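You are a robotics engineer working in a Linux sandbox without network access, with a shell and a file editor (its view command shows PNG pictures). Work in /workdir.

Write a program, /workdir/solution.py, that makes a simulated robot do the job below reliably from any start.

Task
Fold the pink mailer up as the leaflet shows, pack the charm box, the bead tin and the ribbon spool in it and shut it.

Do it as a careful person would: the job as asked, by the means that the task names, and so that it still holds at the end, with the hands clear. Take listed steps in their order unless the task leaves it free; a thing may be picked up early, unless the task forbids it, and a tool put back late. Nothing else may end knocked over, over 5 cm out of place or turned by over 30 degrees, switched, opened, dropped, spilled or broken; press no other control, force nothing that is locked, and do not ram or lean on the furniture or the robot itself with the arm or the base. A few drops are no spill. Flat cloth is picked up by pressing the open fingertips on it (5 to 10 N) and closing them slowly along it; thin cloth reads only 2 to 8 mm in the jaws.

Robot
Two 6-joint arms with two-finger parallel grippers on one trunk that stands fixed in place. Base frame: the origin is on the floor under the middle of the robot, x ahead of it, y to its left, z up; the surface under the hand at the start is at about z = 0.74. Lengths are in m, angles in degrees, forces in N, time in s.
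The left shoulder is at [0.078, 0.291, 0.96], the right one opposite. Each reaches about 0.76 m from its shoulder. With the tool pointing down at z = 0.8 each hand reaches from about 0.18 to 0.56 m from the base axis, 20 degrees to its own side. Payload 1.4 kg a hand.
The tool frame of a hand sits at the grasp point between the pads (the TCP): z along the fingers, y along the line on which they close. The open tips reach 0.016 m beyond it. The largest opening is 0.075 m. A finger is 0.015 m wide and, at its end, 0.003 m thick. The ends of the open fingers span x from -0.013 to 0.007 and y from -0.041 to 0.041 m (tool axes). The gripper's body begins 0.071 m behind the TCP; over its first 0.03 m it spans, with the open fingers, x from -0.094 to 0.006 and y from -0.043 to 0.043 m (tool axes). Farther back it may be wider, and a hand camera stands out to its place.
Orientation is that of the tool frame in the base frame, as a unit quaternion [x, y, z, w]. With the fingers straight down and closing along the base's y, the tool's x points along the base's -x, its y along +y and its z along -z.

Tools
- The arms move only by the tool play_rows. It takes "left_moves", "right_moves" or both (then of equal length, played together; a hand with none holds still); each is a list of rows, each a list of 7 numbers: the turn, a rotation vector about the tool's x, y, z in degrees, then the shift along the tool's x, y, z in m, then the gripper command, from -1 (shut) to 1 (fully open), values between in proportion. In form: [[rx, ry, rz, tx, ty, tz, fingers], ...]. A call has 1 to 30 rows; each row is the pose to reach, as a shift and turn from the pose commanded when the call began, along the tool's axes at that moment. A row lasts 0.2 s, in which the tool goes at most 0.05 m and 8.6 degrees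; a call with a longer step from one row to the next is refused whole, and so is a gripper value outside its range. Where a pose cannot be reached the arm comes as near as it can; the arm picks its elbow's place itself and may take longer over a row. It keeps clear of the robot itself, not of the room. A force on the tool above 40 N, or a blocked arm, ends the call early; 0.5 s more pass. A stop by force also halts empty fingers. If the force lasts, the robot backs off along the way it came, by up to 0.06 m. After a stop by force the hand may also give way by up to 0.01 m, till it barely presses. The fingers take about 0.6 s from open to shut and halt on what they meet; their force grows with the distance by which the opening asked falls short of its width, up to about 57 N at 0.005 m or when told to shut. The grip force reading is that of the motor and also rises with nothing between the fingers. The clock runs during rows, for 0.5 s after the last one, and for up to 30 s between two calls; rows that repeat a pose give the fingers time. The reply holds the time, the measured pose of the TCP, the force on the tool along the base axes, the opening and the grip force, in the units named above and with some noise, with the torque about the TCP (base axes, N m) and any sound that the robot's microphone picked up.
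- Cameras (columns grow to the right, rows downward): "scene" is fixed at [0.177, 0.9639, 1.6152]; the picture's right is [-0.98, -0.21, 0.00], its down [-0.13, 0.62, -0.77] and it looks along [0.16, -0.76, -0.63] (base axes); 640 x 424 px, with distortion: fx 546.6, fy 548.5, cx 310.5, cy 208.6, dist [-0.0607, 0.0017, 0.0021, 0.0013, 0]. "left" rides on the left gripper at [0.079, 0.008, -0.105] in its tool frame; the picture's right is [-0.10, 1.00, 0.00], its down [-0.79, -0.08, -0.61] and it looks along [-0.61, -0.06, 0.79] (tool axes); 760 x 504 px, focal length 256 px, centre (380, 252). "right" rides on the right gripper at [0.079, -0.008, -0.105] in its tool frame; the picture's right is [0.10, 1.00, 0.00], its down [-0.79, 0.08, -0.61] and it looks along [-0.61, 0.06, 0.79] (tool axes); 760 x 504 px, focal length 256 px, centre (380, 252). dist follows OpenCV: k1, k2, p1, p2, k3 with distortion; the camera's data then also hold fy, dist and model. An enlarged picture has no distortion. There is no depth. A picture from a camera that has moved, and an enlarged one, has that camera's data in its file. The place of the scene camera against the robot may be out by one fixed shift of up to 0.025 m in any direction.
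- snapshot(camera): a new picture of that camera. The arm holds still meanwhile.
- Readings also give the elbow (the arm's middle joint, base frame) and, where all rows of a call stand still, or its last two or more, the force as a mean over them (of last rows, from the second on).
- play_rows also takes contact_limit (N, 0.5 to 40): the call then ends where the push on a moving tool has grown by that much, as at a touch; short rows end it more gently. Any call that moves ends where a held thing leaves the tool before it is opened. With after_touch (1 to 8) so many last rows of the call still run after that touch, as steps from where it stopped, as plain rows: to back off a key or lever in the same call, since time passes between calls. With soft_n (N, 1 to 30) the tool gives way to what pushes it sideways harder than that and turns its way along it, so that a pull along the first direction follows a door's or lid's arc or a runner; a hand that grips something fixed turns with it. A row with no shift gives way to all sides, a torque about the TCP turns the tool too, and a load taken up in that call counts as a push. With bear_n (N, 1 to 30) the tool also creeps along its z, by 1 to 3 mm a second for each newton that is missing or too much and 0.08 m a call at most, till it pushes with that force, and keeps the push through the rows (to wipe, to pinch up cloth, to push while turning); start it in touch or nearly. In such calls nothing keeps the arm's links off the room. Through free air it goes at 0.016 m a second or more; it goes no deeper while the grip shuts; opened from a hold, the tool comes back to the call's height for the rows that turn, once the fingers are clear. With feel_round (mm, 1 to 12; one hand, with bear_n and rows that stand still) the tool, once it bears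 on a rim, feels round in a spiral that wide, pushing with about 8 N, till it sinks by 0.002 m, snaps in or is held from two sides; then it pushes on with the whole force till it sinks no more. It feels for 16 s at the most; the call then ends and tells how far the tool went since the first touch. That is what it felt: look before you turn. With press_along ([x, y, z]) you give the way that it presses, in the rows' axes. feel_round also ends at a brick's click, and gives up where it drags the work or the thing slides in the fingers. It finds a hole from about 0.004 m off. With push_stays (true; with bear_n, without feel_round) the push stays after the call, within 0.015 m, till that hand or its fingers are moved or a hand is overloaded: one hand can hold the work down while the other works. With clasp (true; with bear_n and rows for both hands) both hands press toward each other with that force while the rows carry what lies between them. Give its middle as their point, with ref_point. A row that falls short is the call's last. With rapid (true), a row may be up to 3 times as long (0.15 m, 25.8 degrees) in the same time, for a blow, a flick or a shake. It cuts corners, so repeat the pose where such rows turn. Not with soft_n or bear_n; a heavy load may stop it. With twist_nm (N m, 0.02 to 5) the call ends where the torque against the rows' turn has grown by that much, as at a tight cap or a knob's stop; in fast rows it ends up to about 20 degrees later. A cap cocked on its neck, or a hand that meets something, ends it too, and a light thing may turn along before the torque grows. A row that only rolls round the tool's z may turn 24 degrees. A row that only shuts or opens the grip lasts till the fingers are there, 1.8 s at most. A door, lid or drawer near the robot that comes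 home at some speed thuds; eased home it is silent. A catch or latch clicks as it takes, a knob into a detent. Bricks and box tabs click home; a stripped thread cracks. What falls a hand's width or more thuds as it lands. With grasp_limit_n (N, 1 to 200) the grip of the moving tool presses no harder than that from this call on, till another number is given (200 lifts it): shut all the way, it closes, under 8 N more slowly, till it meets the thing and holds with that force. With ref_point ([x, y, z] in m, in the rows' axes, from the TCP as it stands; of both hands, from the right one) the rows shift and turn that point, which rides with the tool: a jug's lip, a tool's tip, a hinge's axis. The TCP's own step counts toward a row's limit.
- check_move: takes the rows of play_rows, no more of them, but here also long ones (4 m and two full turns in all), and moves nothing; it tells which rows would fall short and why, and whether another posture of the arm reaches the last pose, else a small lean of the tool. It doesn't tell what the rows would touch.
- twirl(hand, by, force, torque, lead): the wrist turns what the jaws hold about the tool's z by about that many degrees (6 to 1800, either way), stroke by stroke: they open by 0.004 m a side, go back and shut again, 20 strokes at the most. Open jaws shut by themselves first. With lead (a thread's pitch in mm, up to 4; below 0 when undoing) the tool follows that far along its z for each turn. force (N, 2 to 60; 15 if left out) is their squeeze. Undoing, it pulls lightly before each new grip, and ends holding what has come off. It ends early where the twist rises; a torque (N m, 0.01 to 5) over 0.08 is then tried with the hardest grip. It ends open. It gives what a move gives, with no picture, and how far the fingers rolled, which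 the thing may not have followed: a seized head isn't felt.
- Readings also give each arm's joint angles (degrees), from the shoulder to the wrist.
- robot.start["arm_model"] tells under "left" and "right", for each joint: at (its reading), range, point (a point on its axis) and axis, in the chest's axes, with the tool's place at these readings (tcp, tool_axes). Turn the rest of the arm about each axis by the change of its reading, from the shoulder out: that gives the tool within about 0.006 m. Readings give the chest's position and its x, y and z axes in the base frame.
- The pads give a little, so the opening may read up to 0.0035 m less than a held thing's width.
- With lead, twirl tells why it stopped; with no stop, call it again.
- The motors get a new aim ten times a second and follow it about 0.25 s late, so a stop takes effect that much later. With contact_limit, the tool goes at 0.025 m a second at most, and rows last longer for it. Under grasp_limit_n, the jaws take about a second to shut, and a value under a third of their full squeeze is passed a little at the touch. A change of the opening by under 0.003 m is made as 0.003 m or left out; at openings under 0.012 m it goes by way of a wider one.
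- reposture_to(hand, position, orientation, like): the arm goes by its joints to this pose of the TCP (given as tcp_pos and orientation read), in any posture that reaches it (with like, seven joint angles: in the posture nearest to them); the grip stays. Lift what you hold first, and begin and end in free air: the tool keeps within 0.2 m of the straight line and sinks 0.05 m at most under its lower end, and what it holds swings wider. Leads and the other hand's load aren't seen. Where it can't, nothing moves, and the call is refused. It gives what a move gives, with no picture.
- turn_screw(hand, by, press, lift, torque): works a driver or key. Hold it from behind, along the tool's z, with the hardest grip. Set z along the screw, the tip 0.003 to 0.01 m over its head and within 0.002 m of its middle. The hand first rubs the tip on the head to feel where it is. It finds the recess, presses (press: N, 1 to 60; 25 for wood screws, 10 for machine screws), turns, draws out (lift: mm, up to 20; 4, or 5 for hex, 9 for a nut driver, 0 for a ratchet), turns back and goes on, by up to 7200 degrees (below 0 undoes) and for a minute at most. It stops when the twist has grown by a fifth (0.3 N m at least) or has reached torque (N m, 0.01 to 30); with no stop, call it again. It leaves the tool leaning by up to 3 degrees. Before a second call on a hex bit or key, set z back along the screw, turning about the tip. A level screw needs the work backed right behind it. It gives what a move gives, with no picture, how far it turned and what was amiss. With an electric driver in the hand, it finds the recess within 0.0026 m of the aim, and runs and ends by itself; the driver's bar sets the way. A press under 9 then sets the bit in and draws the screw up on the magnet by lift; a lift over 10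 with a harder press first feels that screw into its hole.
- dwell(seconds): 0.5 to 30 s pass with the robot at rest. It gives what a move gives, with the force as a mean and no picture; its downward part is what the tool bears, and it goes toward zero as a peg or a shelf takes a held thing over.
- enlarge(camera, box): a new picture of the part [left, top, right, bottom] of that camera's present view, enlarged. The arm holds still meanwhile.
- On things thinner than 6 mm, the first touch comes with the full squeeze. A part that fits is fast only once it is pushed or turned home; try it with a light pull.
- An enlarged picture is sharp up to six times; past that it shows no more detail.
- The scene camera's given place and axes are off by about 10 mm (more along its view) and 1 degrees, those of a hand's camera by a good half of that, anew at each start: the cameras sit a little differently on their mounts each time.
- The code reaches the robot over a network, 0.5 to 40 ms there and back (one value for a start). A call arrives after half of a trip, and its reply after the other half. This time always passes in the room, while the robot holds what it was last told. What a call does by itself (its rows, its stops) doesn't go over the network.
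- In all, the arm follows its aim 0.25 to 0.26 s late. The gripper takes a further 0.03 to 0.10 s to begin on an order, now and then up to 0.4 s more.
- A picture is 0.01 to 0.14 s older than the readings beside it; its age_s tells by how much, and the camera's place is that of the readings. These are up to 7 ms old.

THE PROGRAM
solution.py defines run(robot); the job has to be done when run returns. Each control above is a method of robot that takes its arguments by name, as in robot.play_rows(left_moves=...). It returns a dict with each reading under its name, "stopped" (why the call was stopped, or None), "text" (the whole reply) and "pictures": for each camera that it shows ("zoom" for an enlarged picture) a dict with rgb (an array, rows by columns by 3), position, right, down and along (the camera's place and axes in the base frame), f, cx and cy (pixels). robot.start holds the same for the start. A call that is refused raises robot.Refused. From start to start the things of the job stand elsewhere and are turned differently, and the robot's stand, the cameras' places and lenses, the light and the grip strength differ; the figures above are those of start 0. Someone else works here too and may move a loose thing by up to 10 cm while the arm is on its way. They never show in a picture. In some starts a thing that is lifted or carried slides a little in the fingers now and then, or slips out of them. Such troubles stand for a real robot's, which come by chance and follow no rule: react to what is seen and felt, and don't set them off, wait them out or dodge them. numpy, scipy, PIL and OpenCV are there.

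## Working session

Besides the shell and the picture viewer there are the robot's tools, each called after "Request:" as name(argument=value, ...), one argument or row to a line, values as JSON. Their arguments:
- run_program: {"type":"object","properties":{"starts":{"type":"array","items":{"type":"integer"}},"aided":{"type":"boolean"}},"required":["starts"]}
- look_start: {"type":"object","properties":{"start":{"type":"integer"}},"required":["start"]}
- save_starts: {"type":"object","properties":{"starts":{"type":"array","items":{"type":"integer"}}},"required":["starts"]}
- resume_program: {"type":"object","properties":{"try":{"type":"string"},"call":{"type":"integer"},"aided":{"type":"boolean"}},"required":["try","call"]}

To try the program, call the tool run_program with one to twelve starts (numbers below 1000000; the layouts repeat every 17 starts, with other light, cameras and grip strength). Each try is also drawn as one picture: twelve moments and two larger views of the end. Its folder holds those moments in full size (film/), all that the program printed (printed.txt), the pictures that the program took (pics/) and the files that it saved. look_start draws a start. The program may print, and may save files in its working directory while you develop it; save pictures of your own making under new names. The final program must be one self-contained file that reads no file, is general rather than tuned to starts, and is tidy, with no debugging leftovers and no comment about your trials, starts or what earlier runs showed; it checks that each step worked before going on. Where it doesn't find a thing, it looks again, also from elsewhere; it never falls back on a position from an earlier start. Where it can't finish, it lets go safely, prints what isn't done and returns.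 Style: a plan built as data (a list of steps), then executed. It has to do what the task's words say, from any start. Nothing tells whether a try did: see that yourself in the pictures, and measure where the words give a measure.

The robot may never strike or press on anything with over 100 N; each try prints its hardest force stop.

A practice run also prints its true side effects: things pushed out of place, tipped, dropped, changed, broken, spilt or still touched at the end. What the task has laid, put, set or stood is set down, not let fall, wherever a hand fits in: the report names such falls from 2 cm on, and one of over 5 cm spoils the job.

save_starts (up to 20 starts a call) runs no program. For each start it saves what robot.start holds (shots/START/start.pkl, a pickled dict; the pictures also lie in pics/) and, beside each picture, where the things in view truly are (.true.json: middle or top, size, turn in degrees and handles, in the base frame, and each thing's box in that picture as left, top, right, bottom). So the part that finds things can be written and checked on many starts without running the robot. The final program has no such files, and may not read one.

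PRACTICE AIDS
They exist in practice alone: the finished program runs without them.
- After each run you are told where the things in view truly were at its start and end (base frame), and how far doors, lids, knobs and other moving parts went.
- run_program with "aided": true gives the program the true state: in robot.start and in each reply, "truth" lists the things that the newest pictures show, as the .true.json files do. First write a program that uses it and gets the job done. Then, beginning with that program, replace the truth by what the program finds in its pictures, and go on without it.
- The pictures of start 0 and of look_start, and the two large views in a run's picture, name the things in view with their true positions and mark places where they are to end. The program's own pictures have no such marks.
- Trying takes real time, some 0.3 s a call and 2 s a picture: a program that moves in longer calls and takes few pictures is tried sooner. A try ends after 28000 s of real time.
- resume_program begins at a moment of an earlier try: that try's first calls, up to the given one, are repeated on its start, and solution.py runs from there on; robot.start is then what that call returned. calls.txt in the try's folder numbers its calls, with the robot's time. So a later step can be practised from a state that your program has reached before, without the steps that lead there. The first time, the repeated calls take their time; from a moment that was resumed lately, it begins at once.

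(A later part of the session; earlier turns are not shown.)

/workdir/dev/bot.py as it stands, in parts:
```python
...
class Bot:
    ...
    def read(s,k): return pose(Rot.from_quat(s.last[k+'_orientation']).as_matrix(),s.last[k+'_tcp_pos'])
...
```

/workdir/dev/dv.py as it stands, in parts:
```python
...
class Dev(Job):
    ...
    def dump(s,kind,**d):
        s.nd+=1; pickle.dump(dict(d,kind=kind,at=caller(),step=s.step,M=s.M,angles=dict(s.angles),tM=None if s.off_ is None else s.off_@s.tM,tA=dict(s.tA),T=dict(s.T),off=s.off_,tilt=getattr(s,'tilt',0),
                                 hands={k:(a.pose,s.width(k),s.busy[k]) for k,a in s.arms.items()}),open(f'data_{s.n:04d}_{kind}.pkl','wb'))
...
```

View /tmp/a.png

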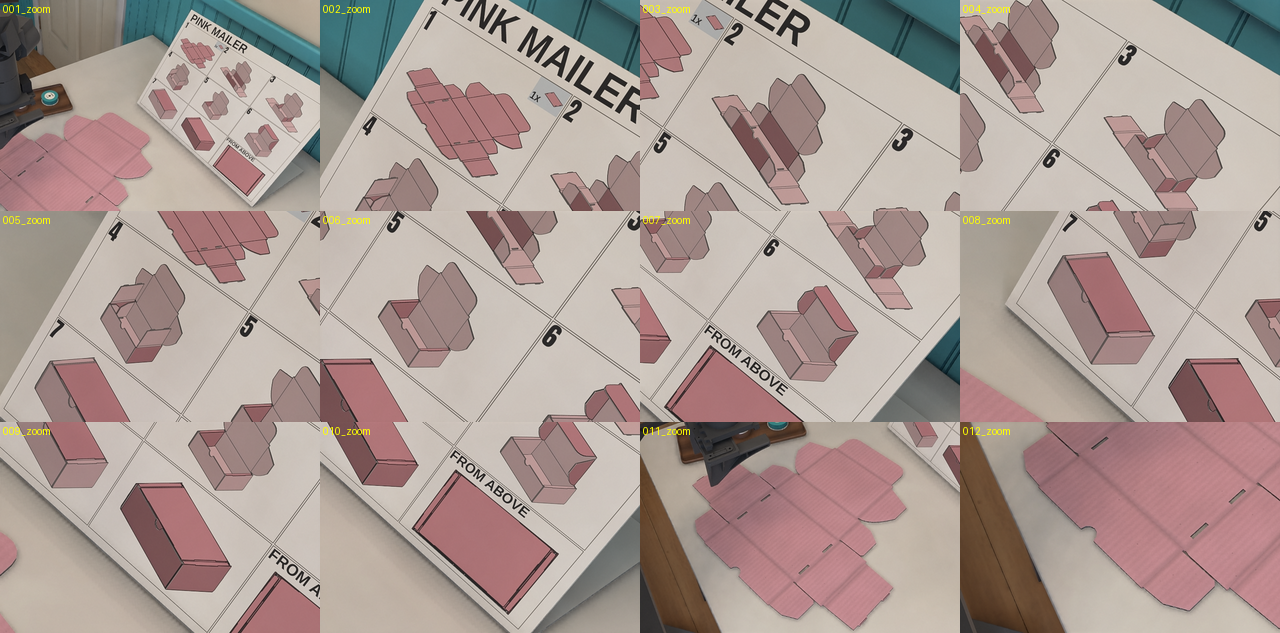

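```bash
cd /workdir; cat > dev/wrap.py <<'P'
"""wrap code lines over 120 columns at the best bracketed break; list what is left"""
import glob,tokenize,io,ast,sys
W=120
def wrap_once(src):
    lines=src.split('\n'); toks=list(tokenize.generate_tokens(io.StringIO(src).readline))
    stack=[]; cands={}
    for i,t in enumerate(toks):
        r,c=t.start
        if t.type==tokenize.OP and t.string in '([{': stack.append(t)
        elif t.type==tokenize.OP and t.string in ')]}': stack.pop()
        if not stack or len(lines[r-1])<=W: continue
        ind=stack[-1].end[1]; nxt=toks[i+1]
        if t.type==tokenize.OP and t.string==',' and nxt.start[0]==r: cands.setdefault(r,[]).append((len(stack),1,t.end[1],nxt.start[1],ind))
        if t.type==tokenize.NAME and t.string in('for','if','and','or') and lines[r-1][:c].strip(): cands.setdefault(r,[]).append((len(stack),0,c-1,c,ind))
    for r in sorted(cands):
        L=lines[r-1]
        ok=[(d,k,-e,s,ind) for d,k,e,s,ind in cands[r] if e<=W and ind+len(L)-s<=W and ind<75]
        if ok:
            dmin=min(o[0] for o in ok)
            if dmin>min(c[0] for c in cands[r])+0: continue
            d,k,e,s,ind=min(ok)
            lines[r-1:r]=[L[:-e].rstrip(),' '*ind+L[s:]]
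            return '\n'.join(lines),(L,lines[r-1],lines[r])
    return src,None
for f in sorted(glob.glob('/workdir/src/*.py')):
    src=open(f).read(); a=ast.dump(ast.parse(src))
    while True:
        src,ch=wrap_once(src)
        if not ch: break
        if '-v' in sys.argv: print(ch[1]); print(ch[2])
    assert ast.dump(ast.parse(src))==a
    if '-w' in sys.argv: open(f,'w').write(src)
    for n,l in enumerate(src.split('\n')):
        if len(l)>W and '-l' in sys.argv: print(f[13:],n+1,l)
P
python3 dev/wrap.py -v
```

```text
PLATE = (0.175,
         0.86)                                       # x and z of the upper front edge of the plate under the arms
                force = force / max(1,
                                    *np.divide(apart(arm.chain(q)[0], arm.chain(q + arm.give(q, force))[0]), MOST_GIVE))
                ("lid wing", "lid", (175, 82.3),
                 [(122.5, 82.3), (227.6, 82.3), (209.4, 134.7), (171.4, 134.7), (153.2, 123.5),
            table.append((f"{side} {name}", parent, (crease[0], s * crease[1]), (0, s),
                          [(x, s * y) for x, y in corners[::s]]))
    return map_coordinates(image, np.moveaxis(pixels[:, None] + normals[:, None] * offsets[:, None], -1, 0)[::-1],
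                           order=1, cval=np.nan)
    (227.6, 82.3), (234.8, 82.3), (234.8, 76.8), (272.2, 76.6), (280.8, 73.3), (288.3, 65.6), (291, 56.8),
                         (291, 0)]) / 1000
        fit = least_squares(misses, np.zeros(6), loss="cauchy", f_scale=reach / 5, x_scale=(1, 1, 1, 4, 4, 4),
                            max_nfev=25)
        if min(camera[0, 3],
               app(T, (-0.044, 0, -0.2))[0]) > 0.21 and rim_in_view(camera, mailer) > 165 and arm.room(T) > 10:
        corners = self.picture.project(CORNERS @ shape.poses[:, :3,
                                                             :3].transpose(0, 2, 1) + shape.poses[:, None, :3, 3])
        inside, outside = profiles(self.card, pixels, normals * self.picture.focal[0] / depth,
                                   np.array([-slack, slack]))[outer].T
        within, beyond = (shape.first_hit(self.picture.pose[:3, 3],
                                          self.picture.points(pixels, depth, normals * s))[1][outer]
            found, offsets = np.where(outer, found,
                                      known & (peak > 0.08)), np.where(outer, offsets, 0.5 * index - span - 0.5)
        return (offsets / size)[found], np.einsum("nki,ni->nk", shape.twists(panels, points),
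                                                  slopes / size[:, None])[found]
        parts = [view.misses(shape.moved(*off / (1000, 1000, 1)), reach)
                 for view, off in zip(views, change[count:].reshape(-1, 3))]
            step = np.linalg.solve(weighted @ slopes + np.diag(leeway ** -2.0),
                                   weighted @ misses - change / leeway ** 2)
        shape = shape.moved(*step[:3] / (1000, 1000, 1)).bent({n: shape.angles[n] + d
                                                               for n, d in zip(NAMES[1:], step[3:])})
            best = max([shape] + [shape.moved(*way * (step, step, 400 * step)) for way in np.r_[np.eye(3), -np.eye(3)]],
                       key=cover)
        return sum(view.support(shape) for view in views) - 0.1 * sum(abs(shape.angles[n] - meant.get(n, 0))
                                                                      for n in NAMES[1:])
            shape = max([shape] + [shape.bent({name: a}) for a in np.arange(min(ends) - 20, max(ends) + 32, 4)],
                        key=merit)
        starts = [max((shape.moved(*way) for way in grid), key=lambda s: sum(view.cover(s) for view in views))
                  for shape in starts]
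    dx, dy = (cv2.Sobel(np.atleast_3d(image).astype(np.float32), cv2.CV_32F, *d).reshape(*image.shape[:2], -1) / 8
              for d in ((1, 0), (0, 1)))
    return np.dstack([(dx * dx - dy * dy).sum(2),
                      2 * (dx * dy).sum(2)]) / ((dx * dx + dy * dy).sum(2, keepdims=True) + least ** 2)
    return np.dstack([0.6 * edge_field(beyond, 1e-6) * (rim / rim.sum())[..., None],
                      0.4 * inside / inside.sum()]).astype(np.float32)
        if (doubted is None
            or apart(doubted, self.M)[0] > 0.007) and not in_place(self.look(side), self.M, self.angles):
        return np.vstack([app(self.M @ T, PANELS[name].corners)
                          for name, T in fold({**self.angles, **(changes or {})}).items()])
        while np.linalg.norm(np.maximum(np.abs(app(inv(self.tray) @ M, points)[:, :2]) - TRAY_HALF, 0),
                             axis=1).min() < 0.012:
        self.move({side: [M @ G for M in [self.M, *way]] for side, G in held.items()}, dict.fromkeys(held, -1 * Z),
                  step=0.025, linger=1)
    "right": [(0.1, 0.56, -0.82, 0, 0.8, 0.6), (0, 0.56, -0.83, -0.2, 0.8, 0.58),
              (-0.15, 0.56, -0.82, -0.2, 0.8, 0.58)]}
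ROLLING = [(12, 8, 0.017, 35, 5, 2), (24, 10, 0.0165, 35, 5.5, 3.5), (38, 12, 0.0155, 35, 5.3, 5.5),
           (62, 15, 0.014, 32, 4.5, 8.5),
SINKING = [(0.066, 0.046, 8, 2, 2), (0.044, 0.046, 0, 2, 5), (0.03, 0.038, 0, 1, 5), (0.023, 0.038, 0, 0, 2),
           (0.023, 0.034, 0, 0, 0),
            return safe and all(T[0, 3] > max(0.25, self.edge + 0.01) and self.arms[side].room(T) > 6
                                for T in poses[::4])
        spots = [(0, 0.205), (0.03, 0.17), (0.04, 0.12), (0.1, 0.11), (0.19, 0.11), (0.25, 0.05), (-0.09, 0.11),
                 (-0.03, 0.06)]
        self.move({side: self.arms[side].swing([shifted(path[0], 0.08 * Z)]) for side, path in paths.items()},
                  opening=0)
        self.demand(any(self.manages("lift the blank", lift, top) for top in (58, 53, 48)),
                    "the hands are in each other's way")
        path = [finger(app(P, (0.043, -0.06, np.interp(a, (16, 46), (-0.024, -0.005)))), (a - 16) / 30)
                for a, P in zip(angles, walls)]
        self.work("left", [finger((-0.14, 0.125, 0.025)), finger((-0.105, 0.11, 0.016)), finger((-0.098, 0.06, 0.016))],
                  step=0.015)
        self.work("left", path, [np.interp(a, (16, 46), (0.5, 1.5)) * P[:3, 2] for a, P in zip(angles, walls)],
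                  step=0.02)
        self.go("right",
                [self.place("front wall", {"tipped": tipped * (1 - t), "front wall": now + (68 - now) * t}, M) @ G
                  [blend(a, (55, 85, 115, 146), [(-3, 0, -1), (-3, 0, -3), (-3, 0, -8), (-1, 0, -14)]) for a in angles],
                  step=0.02)
                axes, height = blend(angle, (55, 105, 170),
                                     FRONT_EAR_HANDS[side]), np.interp(angle, (30, 90), (0.022, 0.032))
        self.work(side, [at(a) for a in angles],
                  [(1.3 if a < 150 else 2) * self.panel(name, {name: a})[:3, 2] for a in angles],
            return self.hand(app(self.panel("left lid wing", {"back wall": angle}), (0.036, 0.015, -0.01)),
                             (0.2, -0.88, -0.42), -X)
        self.work("left", [at(a) for a in angles], [0.7 * self.panel("lid", {"back wall": a})[:3, 2] for a in angles],
                  step=0.015)
        self.demand(0.007 < self.fingers("right", 0.006, grasp_limit_n=200) < 0.012,
                    "the right hand has missed the side wall")
            P = self.panel(side + " inner wall",
                           {side + " outer wall": outer, side + " wall top": top, side + " inner wall": inner})
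        return self.hand(app(P, (height, 0, -0.002)), self.side_hand(side, tilt), -X,
                         (0, SIGN[side] * opening / 2, TIP[2]))
            place = shifted(place,
                            sight / sight[2] * ((CARD if self.inside(place) else TRAY_FLOOR * on_tray) - TRAY_FLOOR))
        cameras = [self.in_box(0.079 + 0.22 * sin(lean - 3), 0.24) @ downward((0, 0, 0), 0, lean)
                   for lean in (0, 6, 12, 18, 24)]
        views = [self.over_tray(*where)
                 for where in ((0.04, -0.03), (0.16, 0), (-0.06, -0.05))] + [self.lookout("left")]
        rooms = [self.arms["left"].room(shifted(P, height * Z) @ item_grip(lean)) for P in places
                 for height in (0, 0.05)]
        stop = max(stops,
                   key=lambda P: min([0.06] + [apart(P, other)[0] for n, other in self.places.items() if n != name]))
        ease, lean = max((self.ease(lean, [place, stop]), lean) for lean in LEANS
                         if all(hand_fits(lean, aside) for aside in now))
LOWERING = [(49, FOLDED), (54, FOLDED), (60, FOLDED), (66, FOLDED), (71, 0.044), (76, 0.05), (81, 0.056), (86, 0.062),
            (91, 0.062)]
            self.move({side: [stage[side] for stage in stages] for side in SIDES}, dict.fromkeys(SIDES, -force * Z),
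                      step=0.02, linger=1)
        self.move({side: [self.off(back(arm.aim, 0.03) @ pose(rot(Y, pitch)), (x, SIGN[side] * y, z))
                          for pitch, x, y, z in way_out]
            return self.hand((-0.02 - 0.0014 * (angle - PROPPED) - behind, *point), z, (-cos(38), -sin(38), 0),
                             (-0.007, 0, TIP[2]))
        self.work("right", [self.on_flap(lid - 10, bent, 0.026, 68)[0], self.on_flap(lid - 3, bent, 0.024, 73)[0]],
                  step=0.02)
        self.insist("right", [self.on_flap(a, bent + 5, 0.024, 77) for a in np.linspace(lid + 2, propped - 1, 3)], 1,
                    4.5)
            self.work("right", self.on_flap(propped - 1, flap, 0.04, 80, opening)[0], (force, 0, -3), opening,
                      step=0.015)
        self.leave("left", [prop, self.off(prop, (-0.012, 0.03, 0.012)), self.off(prop, (-0.03, 0.09, 0.04))],
                   step=0.015)
        self.move({side: self.arms[side].swing([shifted(PARKED[side], -SIGN[side] * aside * Y)]) for side in SIDES},
                  linger=1)
        mailer, score = find_blank([*map(self.look, SIDES),
                                    Picture(self.call("snapshot", camera="scene")["pictures"]["scene"])])
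```

```bash
cd /workdir; python3 dev/wrap.py -l
```

```text
b_arm.py 182         """Take the hands along their paths (side: poses), pushing as told (side: forces); paths of one length keep in step.
c_box.py 25                 ("inner wall", side + " wall top", (0, 163.3), [(-55.6, 163.3), (55.6, 163.3), (52.8, 222.3), (-52.8, 222.3)]),
c_vision.py 89     return pixels, normals * np.sign(((picture.project(points + 1e-4 * outward, camera) - pixels) * normals).sum(1, keepdims=True))
c_vision.py 107     """Search along each normal for the end of the pink against something light: whether it is found, and how far out."""
d_blank.py 123     """Share out evenly by how much one arm stands ahead of the other. Returns the mailer's pose in the frame so shifted."""
e_track.py 46         """The edge points that the camera should see: panel, place, pixel, outward normal, and whether no card is behind."""
e_track.py 124         slopes = np.stack([((self.picture.project(points + 1e-4 * axis) - pixels) * normals).sum(1) for axis in (X, Y, Z)], 1) / 1e-4
f_items.py 41     beyond = np.hypot(x, y) - item.width / 2 if item.round else np.maximum(abs(x) - item.length / 2, abs(y) - item.width / 2)
f_items.py 55     """The pose, within reach of the pose `around` and at its height, at which the item's top fits best, and how well."""
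g_bench.py 33         self.rolled, self.latched = set(), set()  # the sides that have been rolled over, and those whose tabs have clicked in
g_bench.py 105         or if it has gone far, once more. The outcome holds the angles that creases were meant to take since the last look."""
h_fold.py 5     "left": [(0.2, -0.7, -0.67, 0, 0.7, -0.7), (0.1, -0.74, -0.67, 0.1, 0.66, -0.7), (-0.14, -0.72, -0.68, 0.25, 0.66, -0.7)],
h_fold.py 8 # Rolling a side wall over: angles of its top and inner wall, the finger's place on the inner wall, tilt, push in and down.
h_fold.py 41             """Whether the hand reaches all the way. A leaning finger must not slip off the blank: it would jam on the table."""
h_fold.py 79         """With the back wall pinned, push on the blank's front edge and lift it by friction, which starts the crease."""
h_fold.py 285         self.go(other, [held, shifted(self.M @ about(-0.093 * out, X, roll * SIGN[side]) @ inv(self.M) @ held, lift * Z)], step=0.015)
h_fold.py 313         """Stroke the inner wall down until its tabs are heard to click in; if they don't, press on its top in between."""
h_fold.py 334         """Close the jaws nearly on the double wall and draw them down. They stop a little off the opening that is asked:
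h_fold.py 345         """The pose with the outer fingertip on the outer wall at this height, and the inner finger slanting over the top."""
i_pack.py 24         return abs(ahead) < 0.02 and abs(aside) + ITEMS[name].length / 2 < 0.0795 and self.end * aside > ROW[name][1] - 0.007
i_pack.py 74         """The item's pose with its x along the row, or away from the left shoulder and clear of the lid, as its shape allows."""
i_pack.py 93         """The hand's lean, and the end at which the row begins or else a stop on the tray from which the item can go on."""
i_pack.py 160         """Over the wall, see how the item sits in the fingers; land it beside the others, slide it up to them and look."""
j_shut.py 76         """The right hand's pose with its jaws along the box's x. It works near the left wall, by which the box is held."""
j_shut.py 85         """The pose with one fingertip on the lid and the other on the bent flap, but never below the front wall's top."""
z_plan.py 23             self.travel("left", self.viewpoint("left", tray[:3, 3], product((0.14, 0.1, 0.2, 0.05), (0.1,), (0.38, 0.33))), linger=1)
z_plan.py 60     Step("fold the back wall up", Job.fold_back, {"back wall": 80, "lid": -21}, lambda job: job.angle("back wall") > 68),
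```

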